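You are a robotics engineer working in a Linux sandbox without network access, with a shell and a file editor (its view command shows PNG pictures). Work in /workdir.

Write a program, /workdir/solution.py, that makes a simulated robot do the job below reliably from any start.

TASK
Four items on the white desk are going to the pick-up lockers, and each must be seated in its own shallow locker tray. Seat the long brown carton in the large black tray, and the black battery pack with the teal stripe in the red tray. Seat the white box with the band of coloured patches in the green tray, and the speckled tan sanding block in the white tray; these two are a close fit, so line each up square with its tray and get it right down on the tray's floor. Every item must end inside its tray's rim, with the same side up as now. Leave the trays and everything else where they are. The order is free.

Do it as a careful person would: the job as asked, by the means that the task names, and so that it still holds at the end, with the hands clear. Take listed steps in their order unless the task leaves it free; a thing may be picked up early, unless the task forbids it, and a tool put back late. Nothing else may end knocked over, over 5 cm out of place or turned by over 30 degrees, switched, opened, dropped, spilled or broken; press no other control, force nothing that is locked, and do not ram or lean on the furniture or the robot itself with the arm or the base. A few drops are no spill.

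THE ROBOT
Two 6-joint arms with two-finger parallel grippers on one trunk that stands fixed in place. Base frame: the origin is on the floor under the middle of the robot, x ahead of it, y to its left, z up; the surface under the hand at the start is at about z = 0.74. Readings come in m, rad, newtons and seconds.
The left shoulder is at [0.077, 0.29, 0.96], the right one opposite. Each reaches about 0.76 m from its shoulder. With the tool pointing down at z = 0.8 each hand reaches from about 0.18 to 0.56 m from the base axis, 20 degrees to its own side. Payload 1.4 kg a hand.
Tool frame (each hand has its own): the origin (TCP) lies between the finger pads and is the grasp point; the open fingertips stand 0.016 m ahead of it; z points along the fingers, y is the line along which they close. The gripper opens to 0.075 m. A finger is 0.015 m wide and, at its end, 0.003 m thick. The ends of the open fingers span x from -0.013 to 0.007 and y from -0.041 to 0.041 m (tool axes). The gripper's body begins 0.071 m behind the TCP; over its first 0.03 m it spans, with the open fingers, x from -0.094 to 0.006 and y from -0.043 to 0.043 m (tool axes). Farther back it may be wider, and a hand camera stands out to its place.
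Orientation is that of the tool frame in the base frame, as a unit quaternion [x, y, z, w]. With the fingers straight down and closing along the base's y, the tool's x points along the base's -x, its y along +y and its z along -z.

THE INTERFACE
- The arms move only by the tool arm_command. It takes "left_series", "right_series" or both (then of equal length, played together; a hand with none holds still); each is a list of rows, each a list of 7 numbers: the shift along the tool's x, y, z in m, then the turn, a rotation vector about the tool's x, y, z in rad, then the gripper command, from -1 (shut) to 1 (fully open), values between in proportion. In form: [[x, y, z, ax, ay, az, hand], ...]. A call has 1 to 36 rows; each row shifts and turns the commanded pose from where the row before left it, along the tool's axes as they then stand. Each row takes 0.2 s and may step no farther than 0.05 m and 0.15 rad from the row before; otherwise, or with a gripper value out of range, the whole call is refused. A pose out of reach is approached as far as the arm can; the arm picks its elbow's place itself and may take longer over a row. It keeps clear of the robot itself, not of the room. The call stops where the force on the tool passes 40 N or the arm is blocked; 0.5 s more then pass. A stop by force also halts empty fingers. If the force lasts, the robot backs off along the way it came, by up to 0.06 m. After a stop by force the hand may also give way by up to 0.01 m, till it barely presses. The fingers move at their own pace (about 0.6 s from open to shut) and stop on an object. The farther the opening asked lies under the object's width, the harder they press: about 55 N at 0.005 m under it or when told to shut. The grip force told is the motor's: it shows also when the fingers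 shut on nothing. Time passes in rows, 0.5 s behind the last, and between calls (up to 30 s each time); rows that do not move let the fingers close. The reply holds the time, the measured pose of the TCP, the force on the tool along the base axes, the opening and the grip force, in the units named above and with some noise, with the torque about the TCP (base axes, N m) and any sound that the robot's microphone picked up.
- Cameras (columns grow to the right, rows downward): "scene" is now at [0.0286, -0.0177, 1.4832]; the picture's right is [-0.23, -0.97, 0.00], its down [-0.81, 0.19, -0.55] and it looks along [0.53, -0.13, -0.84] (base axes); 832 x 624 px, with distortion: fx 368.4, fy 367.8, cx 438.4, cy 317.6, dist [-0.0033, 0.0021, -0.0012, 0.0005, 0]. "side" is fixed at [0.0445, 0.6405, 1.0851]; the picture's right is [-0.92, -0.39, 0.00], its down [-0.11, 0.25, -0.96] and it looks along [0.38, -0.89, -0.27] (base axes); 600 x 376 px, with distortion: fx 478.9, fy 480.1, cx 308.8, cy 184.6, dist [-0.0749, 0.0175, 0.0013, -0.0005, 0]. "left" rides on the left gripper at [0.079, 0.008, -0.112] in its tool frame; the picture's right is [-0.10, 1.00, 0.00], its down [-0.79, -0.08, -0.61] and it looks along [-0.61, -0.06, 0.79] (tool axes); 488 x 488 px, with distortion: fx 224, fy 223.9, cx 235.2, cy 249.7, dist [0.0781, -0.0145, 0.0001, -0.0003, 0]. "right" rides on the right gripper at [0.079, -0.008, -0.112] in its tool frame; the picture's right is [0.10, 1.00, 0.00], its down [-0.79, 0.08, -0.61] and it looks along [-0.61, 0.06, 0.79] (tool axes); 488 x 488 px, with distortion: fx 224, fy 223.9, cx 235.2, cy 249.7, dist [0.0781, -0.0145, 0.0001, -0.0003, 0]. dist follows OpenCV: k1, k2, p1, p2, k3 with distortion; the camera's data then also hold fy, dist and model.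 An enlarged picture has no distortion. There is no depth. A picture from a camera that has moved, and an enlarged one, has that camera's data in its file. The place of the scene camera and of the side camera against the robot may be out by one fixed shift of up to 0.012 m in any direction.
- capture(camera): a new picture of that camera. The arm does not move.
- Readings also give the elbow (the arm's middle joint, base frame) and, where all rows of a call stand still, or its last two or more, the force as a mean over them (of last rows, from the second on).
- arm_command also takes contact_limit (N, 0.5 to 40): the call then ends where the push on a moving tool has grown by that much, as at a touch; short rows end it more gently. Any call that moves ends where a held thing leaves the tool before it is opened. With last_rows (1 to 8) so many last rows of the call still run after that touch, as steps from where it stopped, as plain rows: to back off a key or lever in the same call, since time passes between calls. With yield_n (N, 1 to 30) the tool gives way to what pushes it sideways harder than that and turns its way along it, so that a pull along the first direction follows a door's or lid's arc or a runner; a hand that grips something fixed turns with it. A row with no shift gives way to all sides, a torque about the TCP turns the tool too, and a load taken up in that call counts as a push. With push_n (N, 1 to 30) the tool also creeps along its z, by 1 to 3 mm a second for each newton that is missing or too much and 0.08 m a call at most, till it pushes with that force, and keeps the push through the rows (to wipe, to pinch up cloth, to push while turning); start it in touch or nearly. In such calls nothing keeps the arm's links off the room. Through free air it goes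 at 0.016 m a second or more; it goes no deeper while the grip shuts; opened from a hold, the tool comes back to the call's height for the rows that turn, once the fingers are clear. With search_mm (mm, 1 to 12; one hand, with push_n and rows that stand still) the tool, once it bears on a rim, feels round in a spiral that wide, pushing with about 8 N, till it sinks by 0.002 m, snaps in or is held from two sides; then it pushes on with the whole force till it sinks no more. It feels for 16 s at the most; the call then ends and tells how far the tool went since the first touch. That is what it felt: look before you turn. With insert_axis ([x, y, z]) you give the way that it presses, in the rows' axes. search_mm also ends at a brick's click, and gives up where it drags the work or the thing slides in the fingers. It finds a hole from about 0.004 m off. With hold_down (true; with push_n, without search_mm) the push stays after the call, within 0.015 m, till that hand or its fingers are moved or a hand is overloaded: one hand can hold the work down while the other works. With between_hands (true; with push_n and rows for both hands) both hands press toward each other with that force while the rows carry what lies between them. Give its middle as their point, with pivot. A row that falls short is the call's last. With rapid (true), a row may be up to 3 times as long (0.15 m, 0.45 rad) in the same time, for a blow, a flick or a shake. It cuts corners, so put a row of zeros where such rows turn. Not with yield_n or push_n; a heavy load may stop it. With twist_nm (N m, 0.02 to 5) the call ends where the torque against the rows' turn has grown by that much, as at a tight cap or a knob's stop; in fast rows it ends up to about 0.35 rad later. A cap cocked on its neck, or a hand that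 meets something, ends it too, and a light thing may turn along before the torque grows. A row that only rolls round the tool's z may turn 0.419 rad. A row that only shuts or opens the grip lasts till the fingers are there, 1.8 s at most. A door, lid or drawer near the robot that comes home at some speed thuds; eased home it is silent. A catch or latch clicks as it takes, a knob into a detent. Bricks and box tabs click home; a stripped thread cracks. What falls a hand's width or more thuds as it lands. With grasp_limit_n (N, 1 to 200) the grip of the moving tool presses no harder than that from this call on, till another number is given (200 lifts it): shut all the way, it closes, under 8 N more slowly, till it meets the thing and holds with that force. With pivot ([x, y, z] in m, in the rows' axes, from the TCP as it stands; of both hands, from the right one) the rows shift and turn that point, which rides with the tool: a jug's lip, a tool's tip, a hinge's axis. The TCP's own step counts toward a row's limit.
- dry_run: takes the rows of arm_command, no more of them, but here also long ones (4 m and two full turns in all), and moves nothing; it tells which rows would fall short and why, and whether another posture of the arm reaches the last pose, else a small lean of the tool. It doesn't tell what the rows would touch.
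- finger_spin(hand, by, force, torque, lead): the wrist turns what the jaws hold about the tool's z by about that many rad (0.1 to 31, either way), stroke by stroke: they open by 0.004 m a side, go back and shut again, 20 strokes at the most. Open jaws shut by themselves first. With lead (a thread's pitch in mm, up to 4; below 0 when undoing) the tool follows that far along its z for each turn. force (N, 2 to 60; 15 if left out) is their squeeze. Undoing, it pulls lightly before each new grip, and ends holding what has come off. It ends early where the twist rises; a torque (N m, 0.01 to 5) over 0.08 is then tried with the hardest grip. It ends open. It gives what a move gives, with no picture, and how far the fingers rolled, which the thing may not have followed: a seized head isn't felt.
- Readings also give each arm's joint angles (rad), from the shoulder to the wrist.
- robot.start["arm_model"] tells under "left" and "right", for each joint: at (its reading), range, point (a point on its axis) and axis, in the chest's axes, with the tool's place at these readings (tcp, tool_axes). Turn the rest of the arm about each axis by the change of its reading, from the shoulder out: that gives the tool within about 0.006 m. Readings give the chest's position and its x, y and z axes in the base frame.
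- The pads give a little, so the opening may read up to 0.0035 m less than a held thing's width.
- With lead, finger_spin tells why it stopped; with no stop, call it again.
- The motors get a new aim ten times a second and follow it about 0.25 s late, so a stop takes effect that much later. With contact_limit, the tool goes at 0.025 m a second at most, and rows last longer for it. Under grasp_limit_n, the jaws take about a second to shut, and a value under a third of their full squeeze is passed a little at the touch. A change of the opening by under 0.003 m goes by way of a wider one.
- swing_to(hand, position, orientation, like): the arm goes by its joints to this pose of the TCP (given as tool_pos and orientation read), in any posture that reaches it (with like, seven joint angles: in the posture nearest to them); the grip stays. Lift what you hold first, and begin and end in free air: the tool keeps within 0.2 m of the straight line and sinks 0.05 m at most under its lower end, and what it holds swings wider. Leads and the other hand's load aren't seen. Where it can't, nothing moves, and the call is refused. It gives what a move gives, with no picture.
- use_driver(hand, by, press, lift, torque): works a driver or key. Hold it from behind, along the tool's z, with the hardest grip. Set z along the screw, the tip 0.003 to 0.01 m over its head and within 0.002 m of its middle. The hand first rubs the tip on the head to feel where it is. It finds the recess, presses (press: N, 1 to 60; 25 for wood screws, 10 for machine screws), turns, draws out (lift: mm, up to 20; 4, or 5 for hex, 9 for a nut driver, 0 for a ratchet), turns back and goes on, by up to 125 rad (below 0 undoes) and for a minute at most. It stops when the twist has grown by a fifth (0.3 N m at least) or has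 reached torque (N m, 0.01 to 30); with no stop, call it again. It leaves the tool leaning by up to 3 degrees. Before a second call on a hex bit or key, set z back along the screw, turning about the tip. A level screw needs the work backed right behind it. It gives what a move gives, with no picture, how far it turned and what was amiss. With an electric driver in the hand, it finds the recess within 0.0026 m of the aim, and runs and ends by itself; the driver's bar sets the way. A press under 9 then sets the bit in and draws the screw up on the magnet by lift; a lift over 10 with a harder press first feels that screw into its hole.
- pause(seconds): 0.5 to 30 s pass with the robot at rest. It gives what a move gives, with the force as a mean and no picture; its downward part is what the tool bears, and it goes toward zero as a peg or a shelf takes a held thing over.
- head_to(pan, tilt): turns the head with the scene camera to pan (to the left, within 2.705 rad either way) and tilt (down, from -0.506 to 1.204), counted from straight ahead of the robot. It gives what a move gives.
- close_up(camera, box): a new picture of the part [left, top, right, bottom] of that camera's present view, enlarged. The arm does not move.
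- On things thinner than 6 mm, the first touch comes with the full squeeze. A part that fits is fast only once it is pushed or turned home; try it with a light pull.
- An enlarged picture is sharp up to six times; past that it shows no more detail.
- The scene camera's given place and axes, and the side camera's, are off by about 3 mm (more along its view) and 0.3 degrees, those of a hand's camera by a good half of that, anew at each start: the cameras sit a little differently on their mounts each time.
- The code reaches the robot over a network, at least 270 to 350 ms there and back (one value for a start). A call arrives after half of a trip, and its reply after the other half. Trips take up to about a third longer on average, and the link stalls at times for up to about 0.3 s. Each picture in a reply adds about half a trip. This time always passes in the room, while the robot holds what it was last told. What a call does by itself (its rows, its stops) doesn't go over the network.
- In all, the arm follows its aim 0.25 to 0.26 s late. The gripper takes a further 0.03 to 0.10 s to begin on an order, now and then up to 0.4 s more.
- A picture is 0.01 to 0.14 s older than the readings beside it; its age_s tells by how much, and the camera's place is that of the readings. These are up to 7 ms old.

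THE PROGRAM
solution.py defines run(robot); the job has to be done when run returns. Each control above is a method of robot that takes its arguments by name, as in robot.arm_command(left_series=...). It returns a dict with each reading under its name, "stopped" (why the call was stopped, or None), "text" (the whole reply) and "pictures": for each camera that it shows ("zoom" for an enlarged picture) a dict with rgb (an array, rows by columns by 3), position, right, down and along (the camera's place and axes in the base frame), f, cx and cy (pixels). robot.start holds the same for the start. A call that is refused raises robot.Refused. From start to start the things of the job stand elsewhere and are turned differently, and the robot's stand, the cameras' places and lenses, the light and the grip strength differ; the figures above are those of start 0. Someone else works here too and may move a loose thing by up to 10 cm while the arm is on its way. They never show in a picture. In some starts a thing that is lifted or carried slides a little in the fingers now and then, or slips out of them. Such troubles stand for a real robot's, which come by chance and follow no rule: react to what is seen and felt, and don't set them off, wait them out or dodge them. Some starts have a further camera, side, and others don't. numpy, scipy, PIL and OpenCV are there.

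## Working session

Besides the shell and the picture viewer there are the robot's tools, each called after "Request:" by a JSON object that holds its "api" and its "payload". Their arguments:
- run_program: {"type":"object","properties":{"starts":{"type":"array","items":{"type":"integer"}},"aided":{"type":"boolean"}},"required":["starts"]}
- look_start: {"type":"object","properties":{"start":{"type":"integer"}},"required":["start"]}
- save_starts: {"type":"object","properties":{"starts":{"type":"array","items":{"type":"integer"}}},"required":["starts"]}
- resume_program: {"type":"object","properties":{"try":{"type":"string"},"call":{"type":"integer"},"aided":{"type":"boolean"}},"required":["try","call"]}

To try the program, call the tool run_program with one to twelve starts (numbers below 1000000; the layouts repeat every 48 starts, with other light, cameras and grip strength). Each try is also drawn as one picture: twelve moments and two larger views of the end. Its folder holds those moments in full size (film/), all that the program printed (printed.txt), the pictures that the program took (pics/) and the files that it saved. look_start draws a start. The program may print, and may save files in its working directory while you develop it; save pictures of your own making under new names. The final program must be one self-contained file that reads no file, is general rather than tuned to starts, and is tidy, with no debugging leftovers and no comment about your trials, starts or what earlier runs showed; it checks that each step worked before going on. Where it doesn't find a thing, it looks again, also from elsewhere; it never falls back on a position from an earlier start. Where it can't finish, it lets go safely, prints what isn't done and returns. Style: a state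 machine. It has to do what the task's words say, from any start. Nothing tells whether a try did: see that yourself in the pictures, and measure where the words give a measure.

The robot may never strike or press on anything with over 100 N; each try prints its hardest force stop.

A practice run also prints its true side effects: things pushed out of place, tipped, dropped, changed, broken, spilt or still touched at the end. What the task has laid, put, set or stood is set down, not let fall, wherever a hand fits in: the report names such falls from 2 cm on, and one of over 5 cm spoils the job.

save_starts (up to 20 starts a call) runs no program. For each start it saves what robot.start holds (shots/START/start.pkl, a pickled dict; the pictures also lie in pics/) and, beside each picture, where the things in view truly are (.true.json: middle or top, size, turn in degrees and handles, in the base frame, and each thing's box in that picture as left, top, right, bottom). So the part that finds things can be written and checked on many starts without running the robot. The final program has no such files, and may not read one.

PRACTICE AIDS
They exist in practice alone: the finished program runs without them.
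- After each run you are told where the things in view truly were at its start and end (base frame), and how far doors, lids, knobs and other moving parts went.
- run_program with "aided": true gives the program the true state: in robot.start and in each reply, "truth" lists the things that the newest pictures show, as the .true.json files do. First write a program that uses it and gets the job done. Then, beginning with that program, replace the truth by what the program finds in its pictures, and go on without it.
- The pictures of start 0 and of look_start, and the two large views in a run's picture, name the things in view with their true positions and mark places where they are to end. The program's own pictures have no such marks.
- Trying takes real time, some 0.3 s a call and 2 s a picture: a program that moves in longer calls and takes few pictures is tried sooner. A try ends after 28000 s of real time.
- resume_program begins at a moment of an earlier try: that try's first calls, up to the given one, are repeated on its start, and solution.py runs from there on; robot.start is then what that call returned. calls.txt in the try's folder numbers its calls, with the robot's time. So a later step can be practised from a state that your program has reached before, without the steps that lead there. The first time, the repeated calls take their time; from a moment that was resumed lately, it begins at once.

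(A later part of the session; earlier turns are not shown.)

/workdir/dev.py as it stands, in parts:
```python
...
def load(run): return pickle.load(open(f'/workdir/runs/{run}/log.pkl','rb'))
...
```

```bash
cd /workdir; cat > chk.py <<'E'
import numpy as np
S={'carton':((.160,.058),(.200,.110),.770),'box':((.100,.060),(.120,.080),.766),'block':((.110,.062),(.120,.080),.759),'battery':((.056,.080),(.120,.080),.769)}
R={280:[(.473,-.2,.77,-4),(.472,-.2,176),(.411,.025,.766,8),(.412,.026,8),(.439,.133,.759,-3),(.44,.137,-2),(.676,-.021,.769,165),(.683,-.02,-102)],
281:[(.445,-.232,.77,178),(.441,-.233,-2),(.418,-.007,.766,-1),(.42,-.005,0),(.421,.094,.759,0),(.421,.095,0),(.655,-.198,.769,14),(.664,-.199,104)],
282:[(.424,-.277,.77,-179),(.426,-.283,1),(.37,-.005,.766,0),(.37,-.005,0),(.369,.097,.759,0),(.371,.095,0),(.633,-.124,.769,-34),(.633,-.125,-122)],
283:[(.238,-.437,.77,-49),(.219,-.445,-45),(.35,-.228,.766,-43),(.349,-.229,137),(.43,-.142,.759,-25),(.431,-.137,156),(.396,-.541,.769,164),(.395,-.541,-106)],
284:[(.364,-.227,.77,-11),(.363,-.234,169),(.318,.045,.766,0),(.32,.045,0),(.332,.168,.759,-4),(.334,.167,-4),(.618,-.11,.769,-146),(.622,-.109,116)],
285:[(.486,-.16,.77,11),(.485,-.16,-169),(.419,.093,.766,180),(.42,.095,0),(.418,.197,.759,1),(.42,.195,1),(.676,-.065,.769,-33),(.685,-.062,61)],
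286:[(.435,-.227,.77,-1),(.432,-.243,2),(.319,.045,.766,0),(.32,.045,0),(.321,.146,.759,0),(.321,.145,0),(.6,-.074,.769,45),(.602,-.076,-45)],
287:[(.456,-.287,.77,-4),(.457,-.294,-3),(.393,-.017,.766,-81),(.392,-.018,99),(.437,.109,.759,-175),(.436,.11,5),(.678,-.187,.769,141),(.683,-.192,-129)],
288:[(.373,-.273,.77,-178),(.372,-.279,-177),(.32,-.005,.766,0),(.32,-.005,0),(.32,.095,.759,1),(.32,.095,0),(.574,-.228,.769,-107),(.575,-.229,163)],
289:[(.539,-.211,.77,176),(.539,-.211,175),(.368,.044,.766,-180),(.37,.045,0),(.37,.145,.759,-180),(.37,.145,0),(.564,-.069,.769,-177),(.57,-.07,-90)]}
def r(a):
    a=np.radians(a);return np.array([[np.cos(a),-np.sin(a)],[np.sin(a),np.cos(a)]])
for s,v in R.items():
    o=[]
    for k,(n,(it,tr,z)) in enumerate(S.items()):
        i,t=v[2*k],v[2*k+1]
        c=np.array([(x,y) for x in(-.5,.5) for y in(-.5,.5)])*it
        p=(c@r(i[3]).T+i[:2]-np.array(t[:2]))@r(t[2])
        o.append(f'{n} room {1000*np.min(np.array(tr)/2-.003-np.abs(p)):.1f} dz {1000*(i[2]-z):.0f}')
    print(s,' | '.join(o))
E
python chk.py; for s in 280 281 282 283 284 285 286 287 288 289; do echo $s $(wc -l < runs/032_start$s/calls.txt) $(grep -c grasp_limit runs/032_start$s/calls.txt); done; head -12 runs/032_start286/calls.txt | cut -c1-200
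```

```text
280 carton room 16.0 dz 0 | box room 5.9 dz 0 | block room 0.6 dz 0 | battery room 0.3 dz 0
281 carton room 13.0 dz 0 | box room 4.1 dz 0 | block room 2.0 dz 0 | battery room 0.5 dz 0
282 carton room 15.1 dz 0 | box room 7.0 dz 0 | block room 0.0 dz 0 | battery room 7.1 dz 0
283 carton room -1.6 dz 0 | box room 5.6 dz 0 | block room 0.1 dz 0 | battery room 8.0 dz 0
284 carton room 15.9 dz 0 | box room 5.0 dz 0 | block room -0.1 dz 0 | battery room -0.3 dz 0
285 carton room 16.0 dz 0 | box room 5.0 dz 0 | block room 0.0 dz 0 | battery room -0.1 dz 0
286 carton room 3.0 dz 0 | box room 6.0 dz 0 | block room 2.0 dz 0 | battery room 9.0 dz 0
287 carton room 14.7 dz 0 | box room 5.9 dz 0 | block room 1.1 dz 0 | battery room 2.0 dz 0
288 carton room 15.2 dz 0 | box room 7.0 dz 0 | block room 1.5 dz 0 | battery room 8.3 dz 0
289 carton room 16.5 dz 0 | box room 5.0 dz 0 | block room 2.0 dz 0 | battery room 0.9 dz 0
280 360 0
281 389 0
282 386 0
283 286 0
284 310 0
285 426 0
286 547 0
287 371 0
288 292 0
289 282 0
1 1.3 s pause
2 6.6 s arm_command
3 8.0 s pause
4 9.3 s pause
5 14.4 s arm_command
6 15.7 s pause
7 17.3 s head_to
8 17.7 s capture
9 19.6 s close_up
10 20.1 s close_up
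11 42.5 s arm_command
12 43.8 s pause
```

View /workdir/runs/032_start286/film.png

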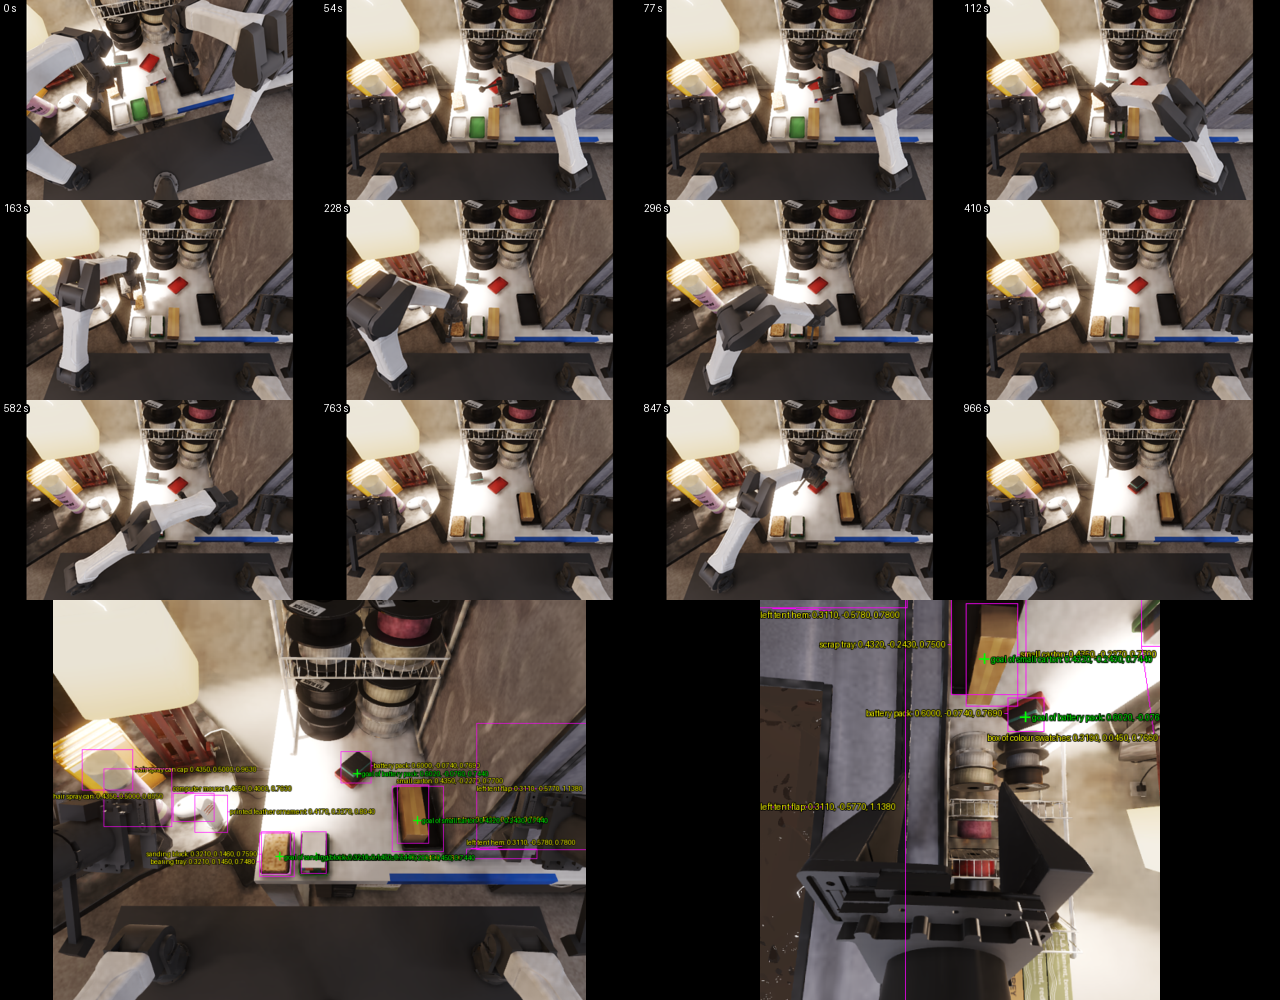

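View /workdir/runs/032_start283/film.png

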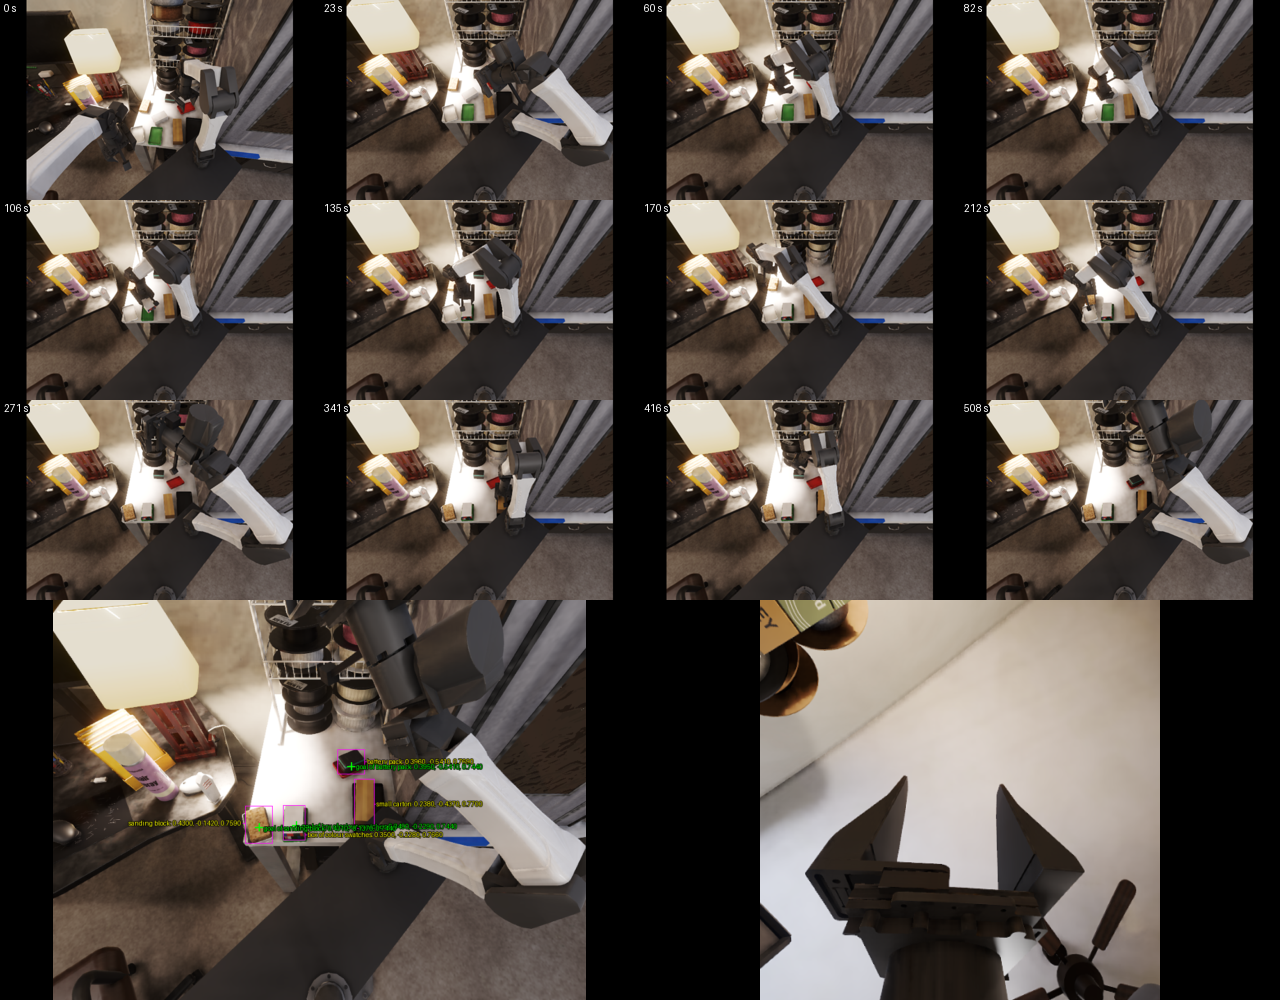

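```bash
cd /workdir; ls runs/032_start286/pics | wc -l; ls runs/032_start286/pics | head -8; awk '$2>270 && $2<780' runs/032_start286/calls.txt | awk '{printf "%s:%s:%s ", $1,$2,substr($4,1,5)}' | fold -w 220; echo; grep -h -v -E "s (pause|arm_command|close_up|capture|head_to)$" runs/032_start28*/calls.txt | head; ls runs/032_start283/pics | tail -6
```

```text
232
000_left.json
000_left.png
000_right.json
000_right.png
000_scene.json
000_scene.png
000_side.json
000_side.png
153:274.0:arm_c 154:275.4:pause 155:278.1:arm_c 156:279.5:pause 157:279.8:close 158:281.4:arm_c 159:282.9:pause 160:284.2:pause 161:285.3:arm_c 162:286.7:pause 163:288.0:pause 164:290.8:arm_c 165:292.1:pause 166:293.4:pa
use 167:293.8:close 168:296.5:arm_c 169:297.9:pause 170:299.3:arm_c 171:300.7:pause 172:301.1:close 173:303.3:arm_c 174:304.7:pause 175:306.1:pause 176:308.7:arm_c 177:310.1:pause 178:310.5:close 179:313.3:arm_c 180:314.
6:pause 181:315.0:close 182:318.2:arm_c 183:319.6:pause 184:320.1:close 185:323.0:arm_c 186:324.3:pause 187:324.7:close 188:326.8:arm_c 189:328.1:pause 190:328.5:close 191:330.7:arm_c 192:332.1:pause 193:332.5:close 194:
335.0:arm_c 195:336.4:pause 196:336.9:close 197:337.8:close 198:338.3:close 199:346.3:arm_c 200:347.6:pause 201:349.1:pause 202:349.4:close 203:353.0:arm_c 204:354.3:pause 205:354.7:close 206:357.8:arm_c 207:359.2:pause 
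208:359.6:close 209:362.0:arm_c 210:363.3:pause 211:364.7:pause 212:365.0:close 213:367.4:arm_c 214:368.8:pause 215:370.2:pause 216:370.6:close 217:372.8:arm_c 218:374.1:pause 219:374.5:close 220:376.9:arm_c 221:378.3:pa
use 222:379.6:pause 223:380.7:arm_c 224:382.0:pause 225:383.1:arm_c 226:384.5:pause 227:384.9:close 228:387.1:arm_c 229:388.6:pause 230:389.0:close 231:390.6:arm_c 232:391.8:arm_c 233:393.2:pause 234:395.7:arm_c 235:397.
1:pause 236:398.4:pause 237:399.7:arm_c 238:401.1:pause 239:401.4:close 240:409.0:arm_c 241:410.4:pause 242:410.7:close 243:425.2:arm_c 244:426.5:pause 245:426.9:close 246:431.6:arm_c 247:432.9:pause 248:434.3:pause 249:
436.8:arm_c 250:438.1:pause 251:439.6:pause 252:439.9:close 253:441.4:arm_c 254:442.7:pause 255:445.5:arm_c 256:446.9:pause 257:447.2:close 258:449.6:arm_c 259:451.1:pause 260:452.5:pause 261:454.1:arm_c 262:455.5:pause 
263:455.9:close 264:458.8:arm_c 265:460.1:pause 266:461.7:arm_c 267:463.1:pause 268:464.4:arm_c 269:465.7:pause 270:466.8:arm_c 271:468.1:pause 272:475.5:arm_c 273:476.8:pause 274:477.2:close 275:497.0:arm_c 276:498.4:pa
use 277:498.8:close 278:505.1:arm_c 279:506.4:pause 280:508.8:arm_c 281:510.2:pause 282:510.6:close 283:513.9:arm_c 284:515.3:pause 285:516.6:arm_c 286:518.0:pause 287:518.3:close 288:520.1:arm_c 289:521.4:pause 290:522.
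8:pause 291:523.9:arm_c 292:525.2:pause 293:526.6:pause 294:528.8:arm_c 295:530.2:pause 296:531.5:pause 297:533.5:arm_c 298:534.9:pause 299:535.3:close 300:539.5:arm_c 301:540.9:pause 302:542.3:pause 303:543.5:arm_c 304:
544.8:pause 305:547.1:arm_c 306:548.4:pause 307:549.0:close 308:551.1:arm_c 309:552.5:pause 310:552.9:close 311:555.1:arm_c 312:556.5:pause 313:556.9:close 314:559.3:arm_c 315:560.7:pause 316:562.1:pause 317:562.4:close 
318:564.4:arm_c 319:565.8:pause 320:566.1:close 321:568.2:arm_c 322:569.5:pause 323:570.9:pause 324:571.3:close 325:573.1:arm_c 326:574.5:pause 327:574.9:close 328:576.5:arm_c 329:577.9:pause 330:578.3:close 331:580.7:ar
m_c 332:582.0:pause 333:582.4:close 334:584.5:arm_c 335:585.9:pause 336:586.3:close 337:589.0:arm_c 338:590.3:pause 339:591.7:pause 340:592.0:close 341:594.2:arm_c 342:595.6:pause 343:596.9:pause 344:597.3:close 345:599.
7:arm_c 346:601.1:pause 347:601.5:close 348:603.4:arm_c 349:604.8:pause 350:605.3:close 351:607.3:arm_c 352:608.7:pause 353:610.1:pause 354:610.4:close 355:612.7:arm_c 356:614.1:pause 357:614.5:close 358:616.7:arm_c 359:
618.1:pause 360:618.5:close 361:620.9:arm_c 362:622.3:pause 363:623.4:arm_c 364:624.8:pause 365:626.1:arm_c 366:627.5:pause 367:627.8:close 368:630.0:arm_c 369:631.4:pause 370:632.6:arm_c 371:633.9:pause 372:635.0:arm_c 
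373:636.4:pause 374:636.7:close 375:640.0:arm_c 376:641.3:pause 377:641.7:close 378:644.1:arm_c 379:645.5:arm_c 380:646.9:pause 381:649.4:arm_c 382:650.8:pause 383:652.0:arm_c 384:653.4:pause 385:653.8:close 386:662.3:ar
m_c 387:664.0:arm_c 388:665.5:pause 389:666.8:pause 390:667.2:close 391:684.6:arm_c 392:686.0:pause 393:687.4:pause 394:687.8:close 395:694.7:arm_c 396:696.1:pause 397:697.4:pause 398:699.6:arm_c 399:700.9:pause 400:701.
3:close 401:702.9:arm_c 402:704.2:pause 403:705.5:arm_c 404:707.0:pause 405:708.2:arm_c 406:709.6:pause 407:712.4:arm_c 408:713.8:pause 409:714.2:close 410:715.7:arm_c 411:717.1:pause 412:718.2:arm_c 413:719.5:pause 414:
720.7:arm_c 415:722.1:pause 416:723.5:arm_c 417:724.9:pause 418:726.4:pause 419:727.9:arm_c 420:729.3:pause 421:730.7:arm_c 422:732.1:pause 423:733.5:pause 424:733.8:close 425:735.5:arm_c 426:736.9:pause 427:741.0:arm_c 
428:742.4:pause 429:742.7:close 430:745.5:arm_c 431:746.9:pause 432:748.3:pause 433:750.1:arm_c 434:751.5:pause 435:752.7:arm_c 436:754.1:pause 437:755.1:arm_c 438:756.5:pause 439:762.8:arm_c 440:764.1:pause 441:764.5:cl
ose 
310_zoom.json
310_zoom.png
320_zoom.json
320_zoom.png
324_zoom.json
324_zoom.png
```

```bash
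cd /workdir; cat > mont.py <<'E'
import sys,glob,os,cv2,numpy as np,json
run,a,b,cols,w=sys.argv[1],int(sys.argv[2]),int(sys.argv[3]),int(sys.argv[4]),int(sys.argv[5])
fs=[f for f in sorted(glob.glob(f'runs/{run}/pics/*_zoom.png')) if a<=int(os.path.basename(f)[:3])<=b]
ims=[]
for f in fs:
    im=cv2.imread(f); im=cv2.resize(im,(w,int(w*0.8)),interpolation=cv2.INTER_AREA)
    im=(255*(im/255.)**0.8).astype(np.uint8)
    cv2.putText(im,os.path.basename(f)[:3],(3,14),0,0.5,(0,255,255),2); ims.append(im)
while len(ims)%cols: ims.append(ims[0]*0)
cv2.imwrite('v/m.png',np.vstack([np.hstack(ims[i:i+cols]) for i in range(0,len(ims),cols)])); print(len(fs))
E
ls runs/032_start286/pics | grep png | tr '\n' ' ' | cut -c1-1800; python mont.py 032_start286 150 500 8 240
```

```text
000_left.png 000_right.png 000_scene.png 000_side.png 010_scene.png 011_zoom.png 012_zoom.png 016_zoom.png 023_zoom.png 033_zoom.png 040_zoom.png 046_zoom.png 050_zoom.png 054_zoom.png 057_zoom.png 061_zoom.png 064_zoom.png 068_zoom.png 072_zoom.png 075_zoom.png 082_zoom.png 087_zoom.png 096_zoom.png 101_zoom.png 105_zoom.png 112_zoom.png 120_zoom.png 125_zoom.png 131_zoom.png 134_zoom.png 138_zoom.png 141_zoom.png 145_zoom.png 150_zoom.png 156_zoom.png 161_zoom.png 165_zoom.png 174_zoom.png 177_zoom.png 181_zoom.png 186_zoom.png 197_zoom.png 203_zoom.png 209_zoom.png 213_zoom.png 216_zoom.png 219_zoom.png 222_zoom.png 226_zoom.png 229_zoom.png 230_zoom.png 231_zoom.png 236_zoom.png 239_zoom.png 242_zoom.png 246_zoom.png 251_zoom.png 254_zoom.png 262_zoom.png 266_zoom.png 275_zoom.png 279_zoom.png 282_zoom.png 290_zoom.png 295_zoom.png 301_zoom.png 313_zoom.png 317_zoom.png 322_zoom.png 327_zoom.png 340_zoom.png 348_zoom.png 352_zoom.png 355_zoom.png 359_zoom.png 362_zoom.png 366_zoom.png 369_zoom.png 372_zoom.png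 376_zoom.png 379_zoom.png 383_zoom.png 387_zoom.png 390_zoom.png 393_zoom.png 397_zoom.png 401_zoom.png 404_zoom.png 411_zoom.png 418_zoom.png 421_zoom.png 430_zoom.png 435_zoom.png 440_zoom.png 446_zoom.png 455_zoom.png 471_zoom.png 476_zoom.png 489_zoom.png 493_zoom.png 498_zoom.png 508_zoom.png 517_zoom.png 523_zoom.png 526_zoom.png 529_zoom.png 532_zoom.png 537_zoom.png 543_zoom.png 551_zoom.png 558_zoom.png 568_zoom.png 578_zoom.png 581_zoom.png 587_zoom.png 599_zoom.png 
68
```

View /workdir/v/m.png

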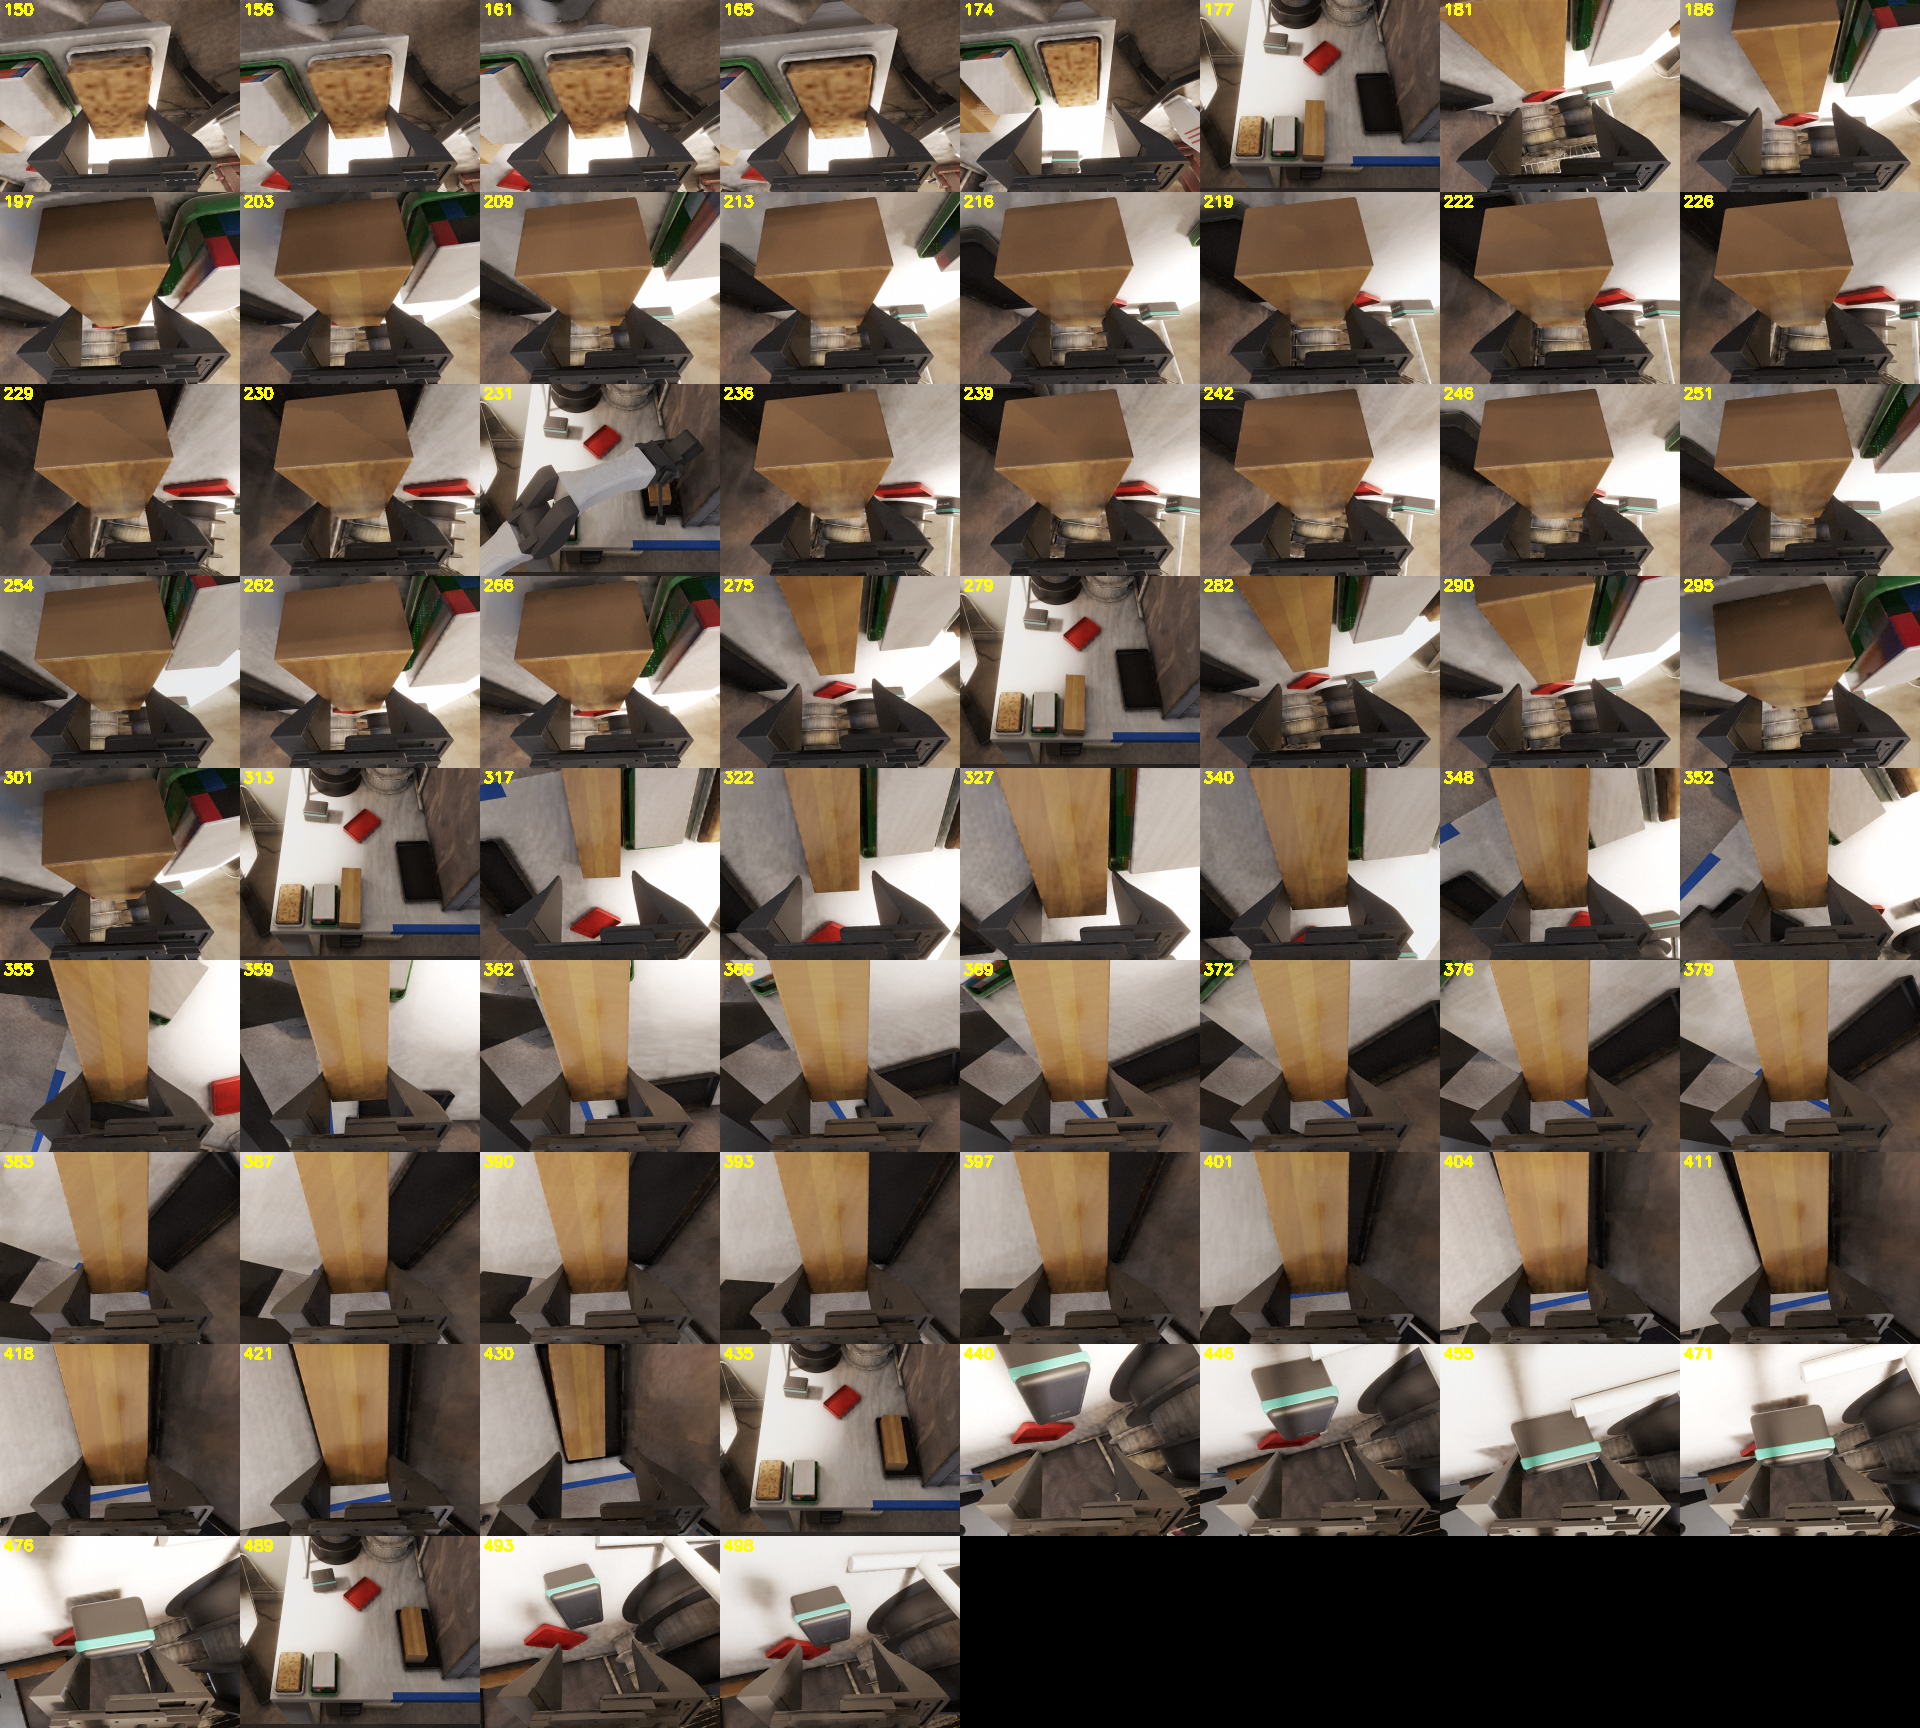

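View /workdir/runs/032_start283/pics/324_zoom.png

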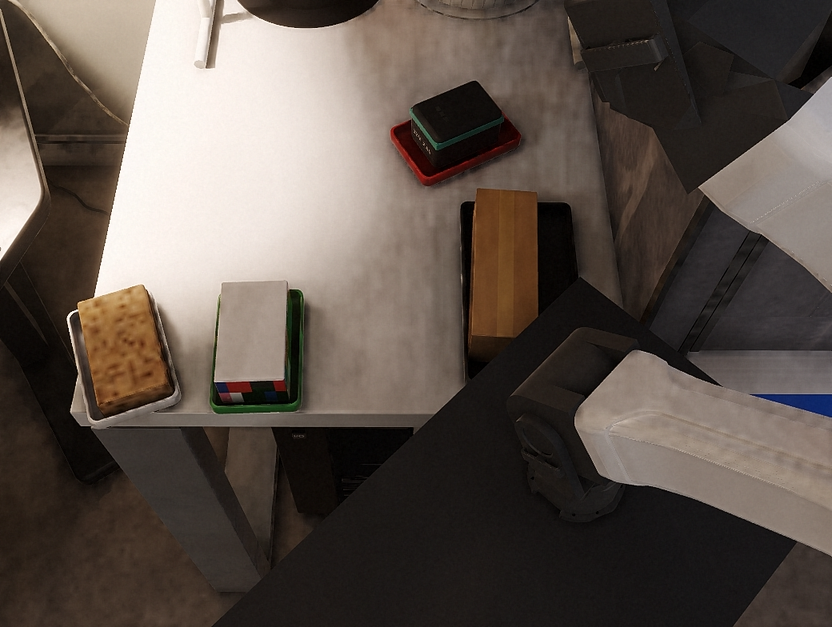

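```bash
cd /workdir; ls -lt p5*.txt; cat p5d1.txt p5d2.txt | cut -c1-200; python mont.py 032_start286 435 600 6 300
```

```text
-rw-r--r-- 1 agent agent 4872 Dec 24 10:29 p5d.txt
-rw-r--r-- 1 agent agent 2513 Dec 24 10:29 p5d2.txt
-rw-r--r-- 1 agent agent 2359 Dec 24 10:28 p5d1.txt
-rw-r--r-- 1 agent agent 4694 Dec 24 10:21 p5old.txt
-rw-r--r-- 1 agent agent 4832 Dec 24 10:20 p5c.txt
-rw-r--r-- 1 agent agent 1737 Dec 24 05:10 p5b.txt
-rw-r--r-- 1 agent agent 1757 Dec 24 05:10 p5a.txt
 0 box: r15/-9/s0/r59 c3 @[0. 0.] | ock: l15/0/s0/r67 c3 @[0. 0.] | ton: r10/0/s0/r144 c3 @[ 0. -5.] | ery: r50/-15/s0/r27 c5 @[0. 0.] |  13s
 1 box: l30/-9/s0/r55 c3 @[0. 0.] | ock: l15/0/s0/r71 c3 @[0. 0.] | ton: r40/-15/s0/r237 c3 @[0. 0.] | ery: l55/-15/s7/r24 c9 @[0. 0.] |  10s
 2 box: l40/-19/s7/r33 c6 @[0. 0.] | ock: l25/-10/s0/r49 c3 @[0. 0.] | ton: r15/0/s0/r118 c4 T12 @[0. 5.] | ery: r55/-30/s0/r16 c9 @[0. 0.] |  10s
 3 box: l30/-19/s0/r130 c4 @[0. 0.] | ock: l25/0/s0/r70 c3 @[0. 0.] | ton: r25/0/s0/r142 c2 @[0. 0.] | ery: l55/-23/s0/r45 c7 @[0. 0.] |  13s
 4 box: r25/0/s0/r47 c3 @[0. 0.] | ock: l30/-10/s0/r49 c3 @[0. 0.] | ton: r15/0/s0/r164 c2 @[0. 0.] | ery: l55/-23/s0/r61 c9 @[0. 0.] |  12s
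 5 box: l45/-9/s0/r41 c5 @[0. 0.] | ock: l40/-10/s0/r37 c5 @[0. 0.] | ton: r15/0/s0/r157 c2 @[0. 0.] | ery: r60/-23/s10/r12 c15 @[ 0. -5.] |  10s
 6 box: r15/-9/s0/r59 c5 @[0. 0.] | ock: l5/0/s0/r56 c4 @[0. 0.] | ton: r20/0/s0/r198 c2 @[0. 0.] | ery: r50/-8/s0/r27 c5 @[0. 0.] |  12s
 7 box: r25/0/s0/r57 c5 @[0. 0.] | ock: l45/-10/s10/r28 c9 @[0. 0.] | ton: r15/0/s0/r138 c3 @[0. 0.] | ery: r40/-30/s20/r12 c21 @[0. 0.] |  13s
 8 box: r30/-9/s0/r24 c4 @[0. 0.] | ock: l20/0/s0/r69 c3 @[0. 0.] | ton: r35/-15/s0/r170 c3 @[0. 0.] | ery: l50/-8/s0/r54 c16 > r40/-8/s0/r134 c4 @[0. 0.] |  16s
 9 box: l25/9/s0/r51 c4 @[0. 0.] | ock: l20/0/s0/r53 c3 @[0. 0.] | ton: r15/0/s0/r136 c2 @[0. 0.] | ery: r55/-23/s0/r10 c15 T13 @[-9.  0.] |  11s
10 box: r30/-9/s0/r49 c3 @[0. 0.] | ock: l20/10/s7/r24 c6 @[0. 0.] | ton: r10/0/s0/r150 c3 @[0. 0.] | ery: l50/-23/s0/r26 c18 > r30/-8/s0/r102 c3 @[0. 0.] |  16s
11 box: l30/-19/s0/r62 c4 @[0. 0.] | ock: l30/-10/s0/r50 c4 @[0. 0.] | ton: r15/0/s0/r76 c4 @[0. 0.] | ery: l55/-23/s7/r22 c25 > r25/0/s0/r141 c9 @[0. 0.] |  16s
12 box: l20/0/s0/r65 c4 @[0. 0.] | ock: l20/0/s0/r88 c3 @[0. 0.] | ton: r15/0/s0/r109 c3 @[0. 0.] | ery: l50/30/s10/r17 c24 > r45/-8/s0/r123 c4 @[0. 0.] |  16s
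13 box: l15/0/s0/r58 c3 @[0. 0.] | ock: l20/0/s0/r67 c3 @[0. 0.] | ton: r5/0/s0/r151 c4 T11 @[0. 5.] | ery: r40/-8/s0/r30 c5 @[0. 0.] |  11s
14 box: l25/0/s0/r78 c2 @[0. 0.] | ock: l30/-10/s0/r51 c4 @[0. 0.] | ton: r15/0/s0/r165 c4 T14 @[0. 0.] | ery: l55/-30/s0/r77 c8 @[0. 0.] |  10s
15 box: r15/0/s0/r51 c3 @[0. 0.] | ock: l10/0/s0/r89 c3 @[0. 0.] | ton: r30/0/s0/r232 c5 @[0. 5.] | ery: r45/-8/s7/r20 c11 @[0. 0.] |  15s
16 box: l25/-9/s0/r77 c5 @[0. 0.] | ock: l10/0/s0/r62 c3 @[0. 0.] | ton: r10/0/s0/r125 c4 T12 @[ 0. -5.] | ery: l55/-23/s7/r18 c20 > r45/-15/s0/r107 c5 @[0. 0.] |  17s
17 box: l30/0/s0/r55 c3 @[0. 0.] | ock: l20/0/s0/r69 c2 @[0. 0.] | ton: r10/0/s0/r140 c2 @[0. 0.] | ery: l55/-30/s0/r90 c18 @[ 0. -5.] |  14s
18 box: r5/0/s0/r34 c3 @[0. 0.] | ock: l15/0/s0/r83 c3 @[0. 0.] | ton: r25/-15/s0/r241 c4 @[0. 0.] | ery: r50/-15/s16/r19 c12 @[0. 0.] |  17s
19 box: r20/0/s0/r56 c3 @[0. 0.] | ock: l-5/0/s14/r22 c12 @[0. 0.] | ton: r0/15/s0/r127 c3 @[0. 0.] | ery: r40/-30/s16/r11 c18 @[0. 0.] |  13s
20 box: l25/0/s0/r55 c3 @[ 0. -0.] | ock: l20/0/s0/r64 c2 @[0. 0.] | ton: r0/15/s0/r77 c6 @[-0.  5.] | ery: r50/8/s20/r11 c27 T8 @[9. 0.] |  14s
21 box: l5/0/s0/r83 c3 @[-0.  0.] | ock: l30/-21/s7/r66 c7 @[0. 0.] | ton: r45/-15/s0/r259 c4 T13 @[0. 0.] | ery: l50/-15/s0/r91 c14 @[0. 0.] |  12s
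22 box: l25/0/s0/r73 c3 @[0. 0.] | ock: l20/0/s0/r94 c2 @[-0.  0.] | ton: r10/15/s0/r80 c6 T15 @[0. 5.] | ery: l50/-8/s0/r45 c17 > r40/0/s0/r106 c5 T13 @[0. 0.] |  14s
23 box: l20/0/s0/r73 c3 @[0. 0.] | ock: l20/0/s0/r86 c2 @[0. 0.] | ton: r25/-46/s0/r198 c13 T9 @[0. 5.] | ery: r50/-15/s10/r11 c15 @[0. 0.] |  16s
24 box: r25/0/s0/r50 c3 @[-0. -0.] | ock: l20/0/s0/r57 c3 @[-0.  0.] | ton: r10/0/s0/r182 c4 @[0. 5.] | ery: r55/-15/s10/r16 c11 @[0. 5.] |  14s
25 box: l20/0/s0/r51 c5 @[-0.  0.] | ock: l20/0/s0/r52 c3 @[ 0. -0.] | ton: r30/15/s7/r156 c7 @[-0.  0.] | ery: l55/-15/s7/r29 c8 @[-0. -0.] |  11s
26 box: l20/0/s0/r90 c3 @[-0.  0.] | ock: l15/0/s0/r95 c3 @[0. 0.] | ton: r20/-15/s0/r144 c3 @[0. 0.] | ery: l50/0/s7/r71 c6 @[ 0. -0.] |  12s
27 box: l15/0/s0/r74 c3 @[0. 0.] | ock: l10/0/s0/r76 c2 @[0. 0.] | ton: r15/0/s0/r152 c4 @[ 0. -0.] | ery: l55/-30/s10/r14 c20 @[-0.  0.] |  17s
28 box: l20/0/s0/r46 c3 @[0. 0.] | ock: l10/0/s0/r100 c2 @[0. 0.] | ton: r5/15/s0/r148 c3 @[-0.  0.] | ery: r40/-30/s14/r15 c17 @[-0.  0.] |  17s
29 box: l15/-9/s0/r25 c6 @[0. 0.] | ock: l0/0/s0/r114 c3 @[0. 0.] | ton: r20/0/s0/r140 c4 @[ 0. -0.] | ery: r55/-15/s0/r24 c6 @[-0.  0.] |  14s
30 box: l20/0/s0/r76 c2 @[-0.  0.] | ock: l10/0/s0/r88 c2 @[0. 0.] | ton: r30/-15/s0/r273 c7 @[0. 5.] | ery: r45/-8/s7/r14 c12 T10 @[0. 5.] |  15s
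31 box: l30/0/s0/r65 c3 @[-0.  0.] | ock: l25/0/s0/r73 c3 @[ 0. -0.] | ton: r30/-15/s0/r91 c7 T12 @[0. 5.] | ery: l45/-30/s30/r10 c41 @[0. 0.] |  11s
43 box: r5/0/s0/r152 c2 @[0. 0.] | ock: r30/0/s0/r49 c3 @[0. 0.] | ton: r0/0/s0/r262 c19 @[ 9. 12.] | ery: r50/0/s10/r121 c9 @[0. 0.] |  12s
24
```

View /workdir/v/m.png

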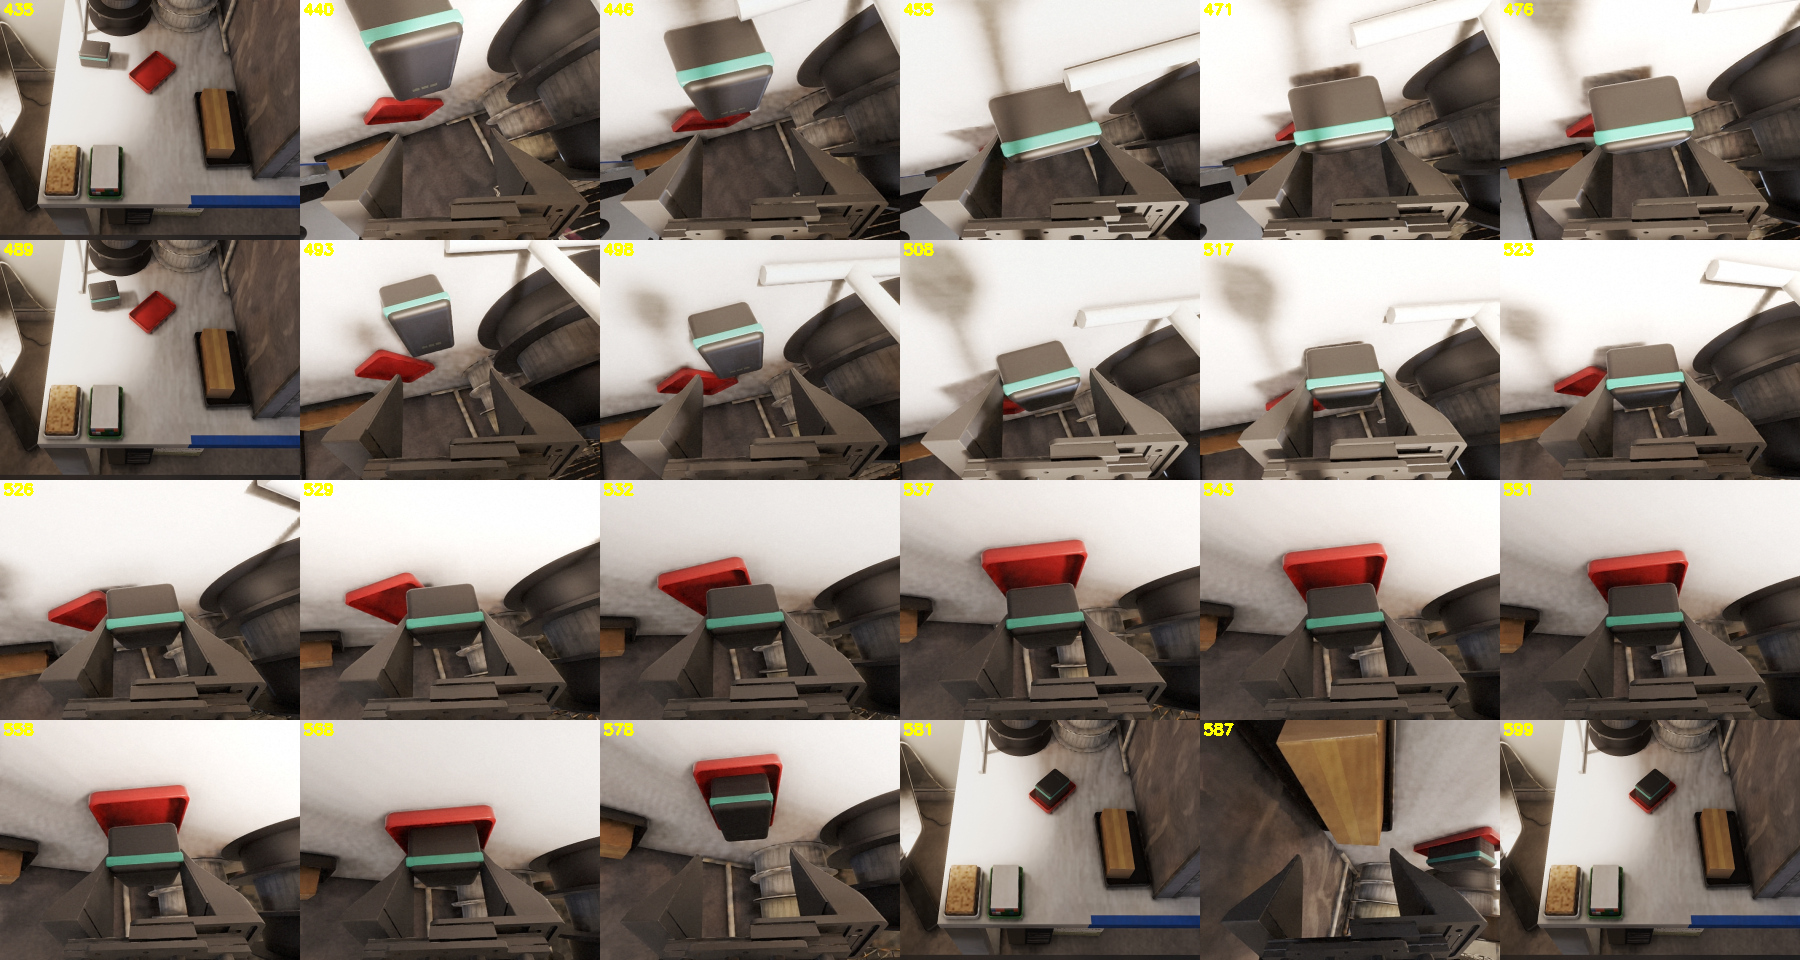

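```bash
cd /workdir; cat > seq.py <<'E'
import sys,glob,os,json,numpy as np
for d in sorted(glob.glob(f'runs/{sys.argv[1]}*')):
    o=[];n=0
    for f in sorted(glob.glob(d+'/pics/*_zoom.json')):
        j=json.load(open(f)); p=j.get('position') or j.get('pos')
        if p[2]>1.35: o.append(f'{n} H{os.path.basename(f)[:3]}'); n=0
        else: n+=1
    print(d[-3:],' '.join(o),n)
E
python seq.py 032
```

```text
280 0 H011 0 H012 12 H095 16 H187 11 H244 14 H329 13 H404 0
281 0 H011 0 H012 11 H101 13 H185 8 H235 1 H250 16 H343 17 H433 0
282 0 H011 0 H012 11 H095 14 H178 12 H238 18 H346 1 H360 12 H430 0
283 0 H013 0 H017 14 H103 16 H193 10 H248 15 H324 0
284 0 H012 0 H013 13 H094 13 H178 12 H242 19 H350 0
285 0 H012 0 H013 12 H096 16 H190 15 H268 18 H383 17 H472 0
286 0 H011 0 H012 16 H101 14 H177 12 H231 9 H279 4 H313 25 H435 5 H489 14 H581 1 H599 0
287 0 H011 0 H012 16 H110 13 H188 11 H253 14 H347 13 H415 0
288 0 H011 0 H012 11 H080 15 H170 1 H185 12 H247 15 H330 0
289 0 H012 0 H013 13 H095 14 H167 12 H235 14 H321 0
```

```bash
cd /workdir; cat > mont2.py <<'E'
import sys,glob,os,cv2,numpy as np
rows=[];W=190;N=10
for spec in sys.argv[1:]:
    run,a,b=spec.split(':')
    fs=[f for f in sorted(glob.glob(f'runs/{run}/pics/*_zoom.png')) if int(a)<=int(os.path.basename(f)[:3])<=int(b)]
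    ims=[]
    for f in fs:
        im=cv2.resize(cv2.imread(f),(W,int(W*.8)),interpolation=cv2.INTER_AREA); im=(255*(im/255.)**0.8).astype(np.uint8)
        cv2.putText(im,run[-3:]+'/'+os.path.basename(f)[:3],(3,14),0,0.45,(0,255,255),1); ims.append(im)
    while len(ims)%N: ims.append(ims[0]*0)
    rows+=[np.hstack(ims[i:i+N]) for i in range(0,len(ims),N)]
cv2.imwrite('v/m.png',np.vstack(rows))
E
python mont2.py 032_start281:185:343 032_start282:238:360 032_start280:244:329 032_start285:268:383 032_start287:253:347
```

```text
(no output)
```

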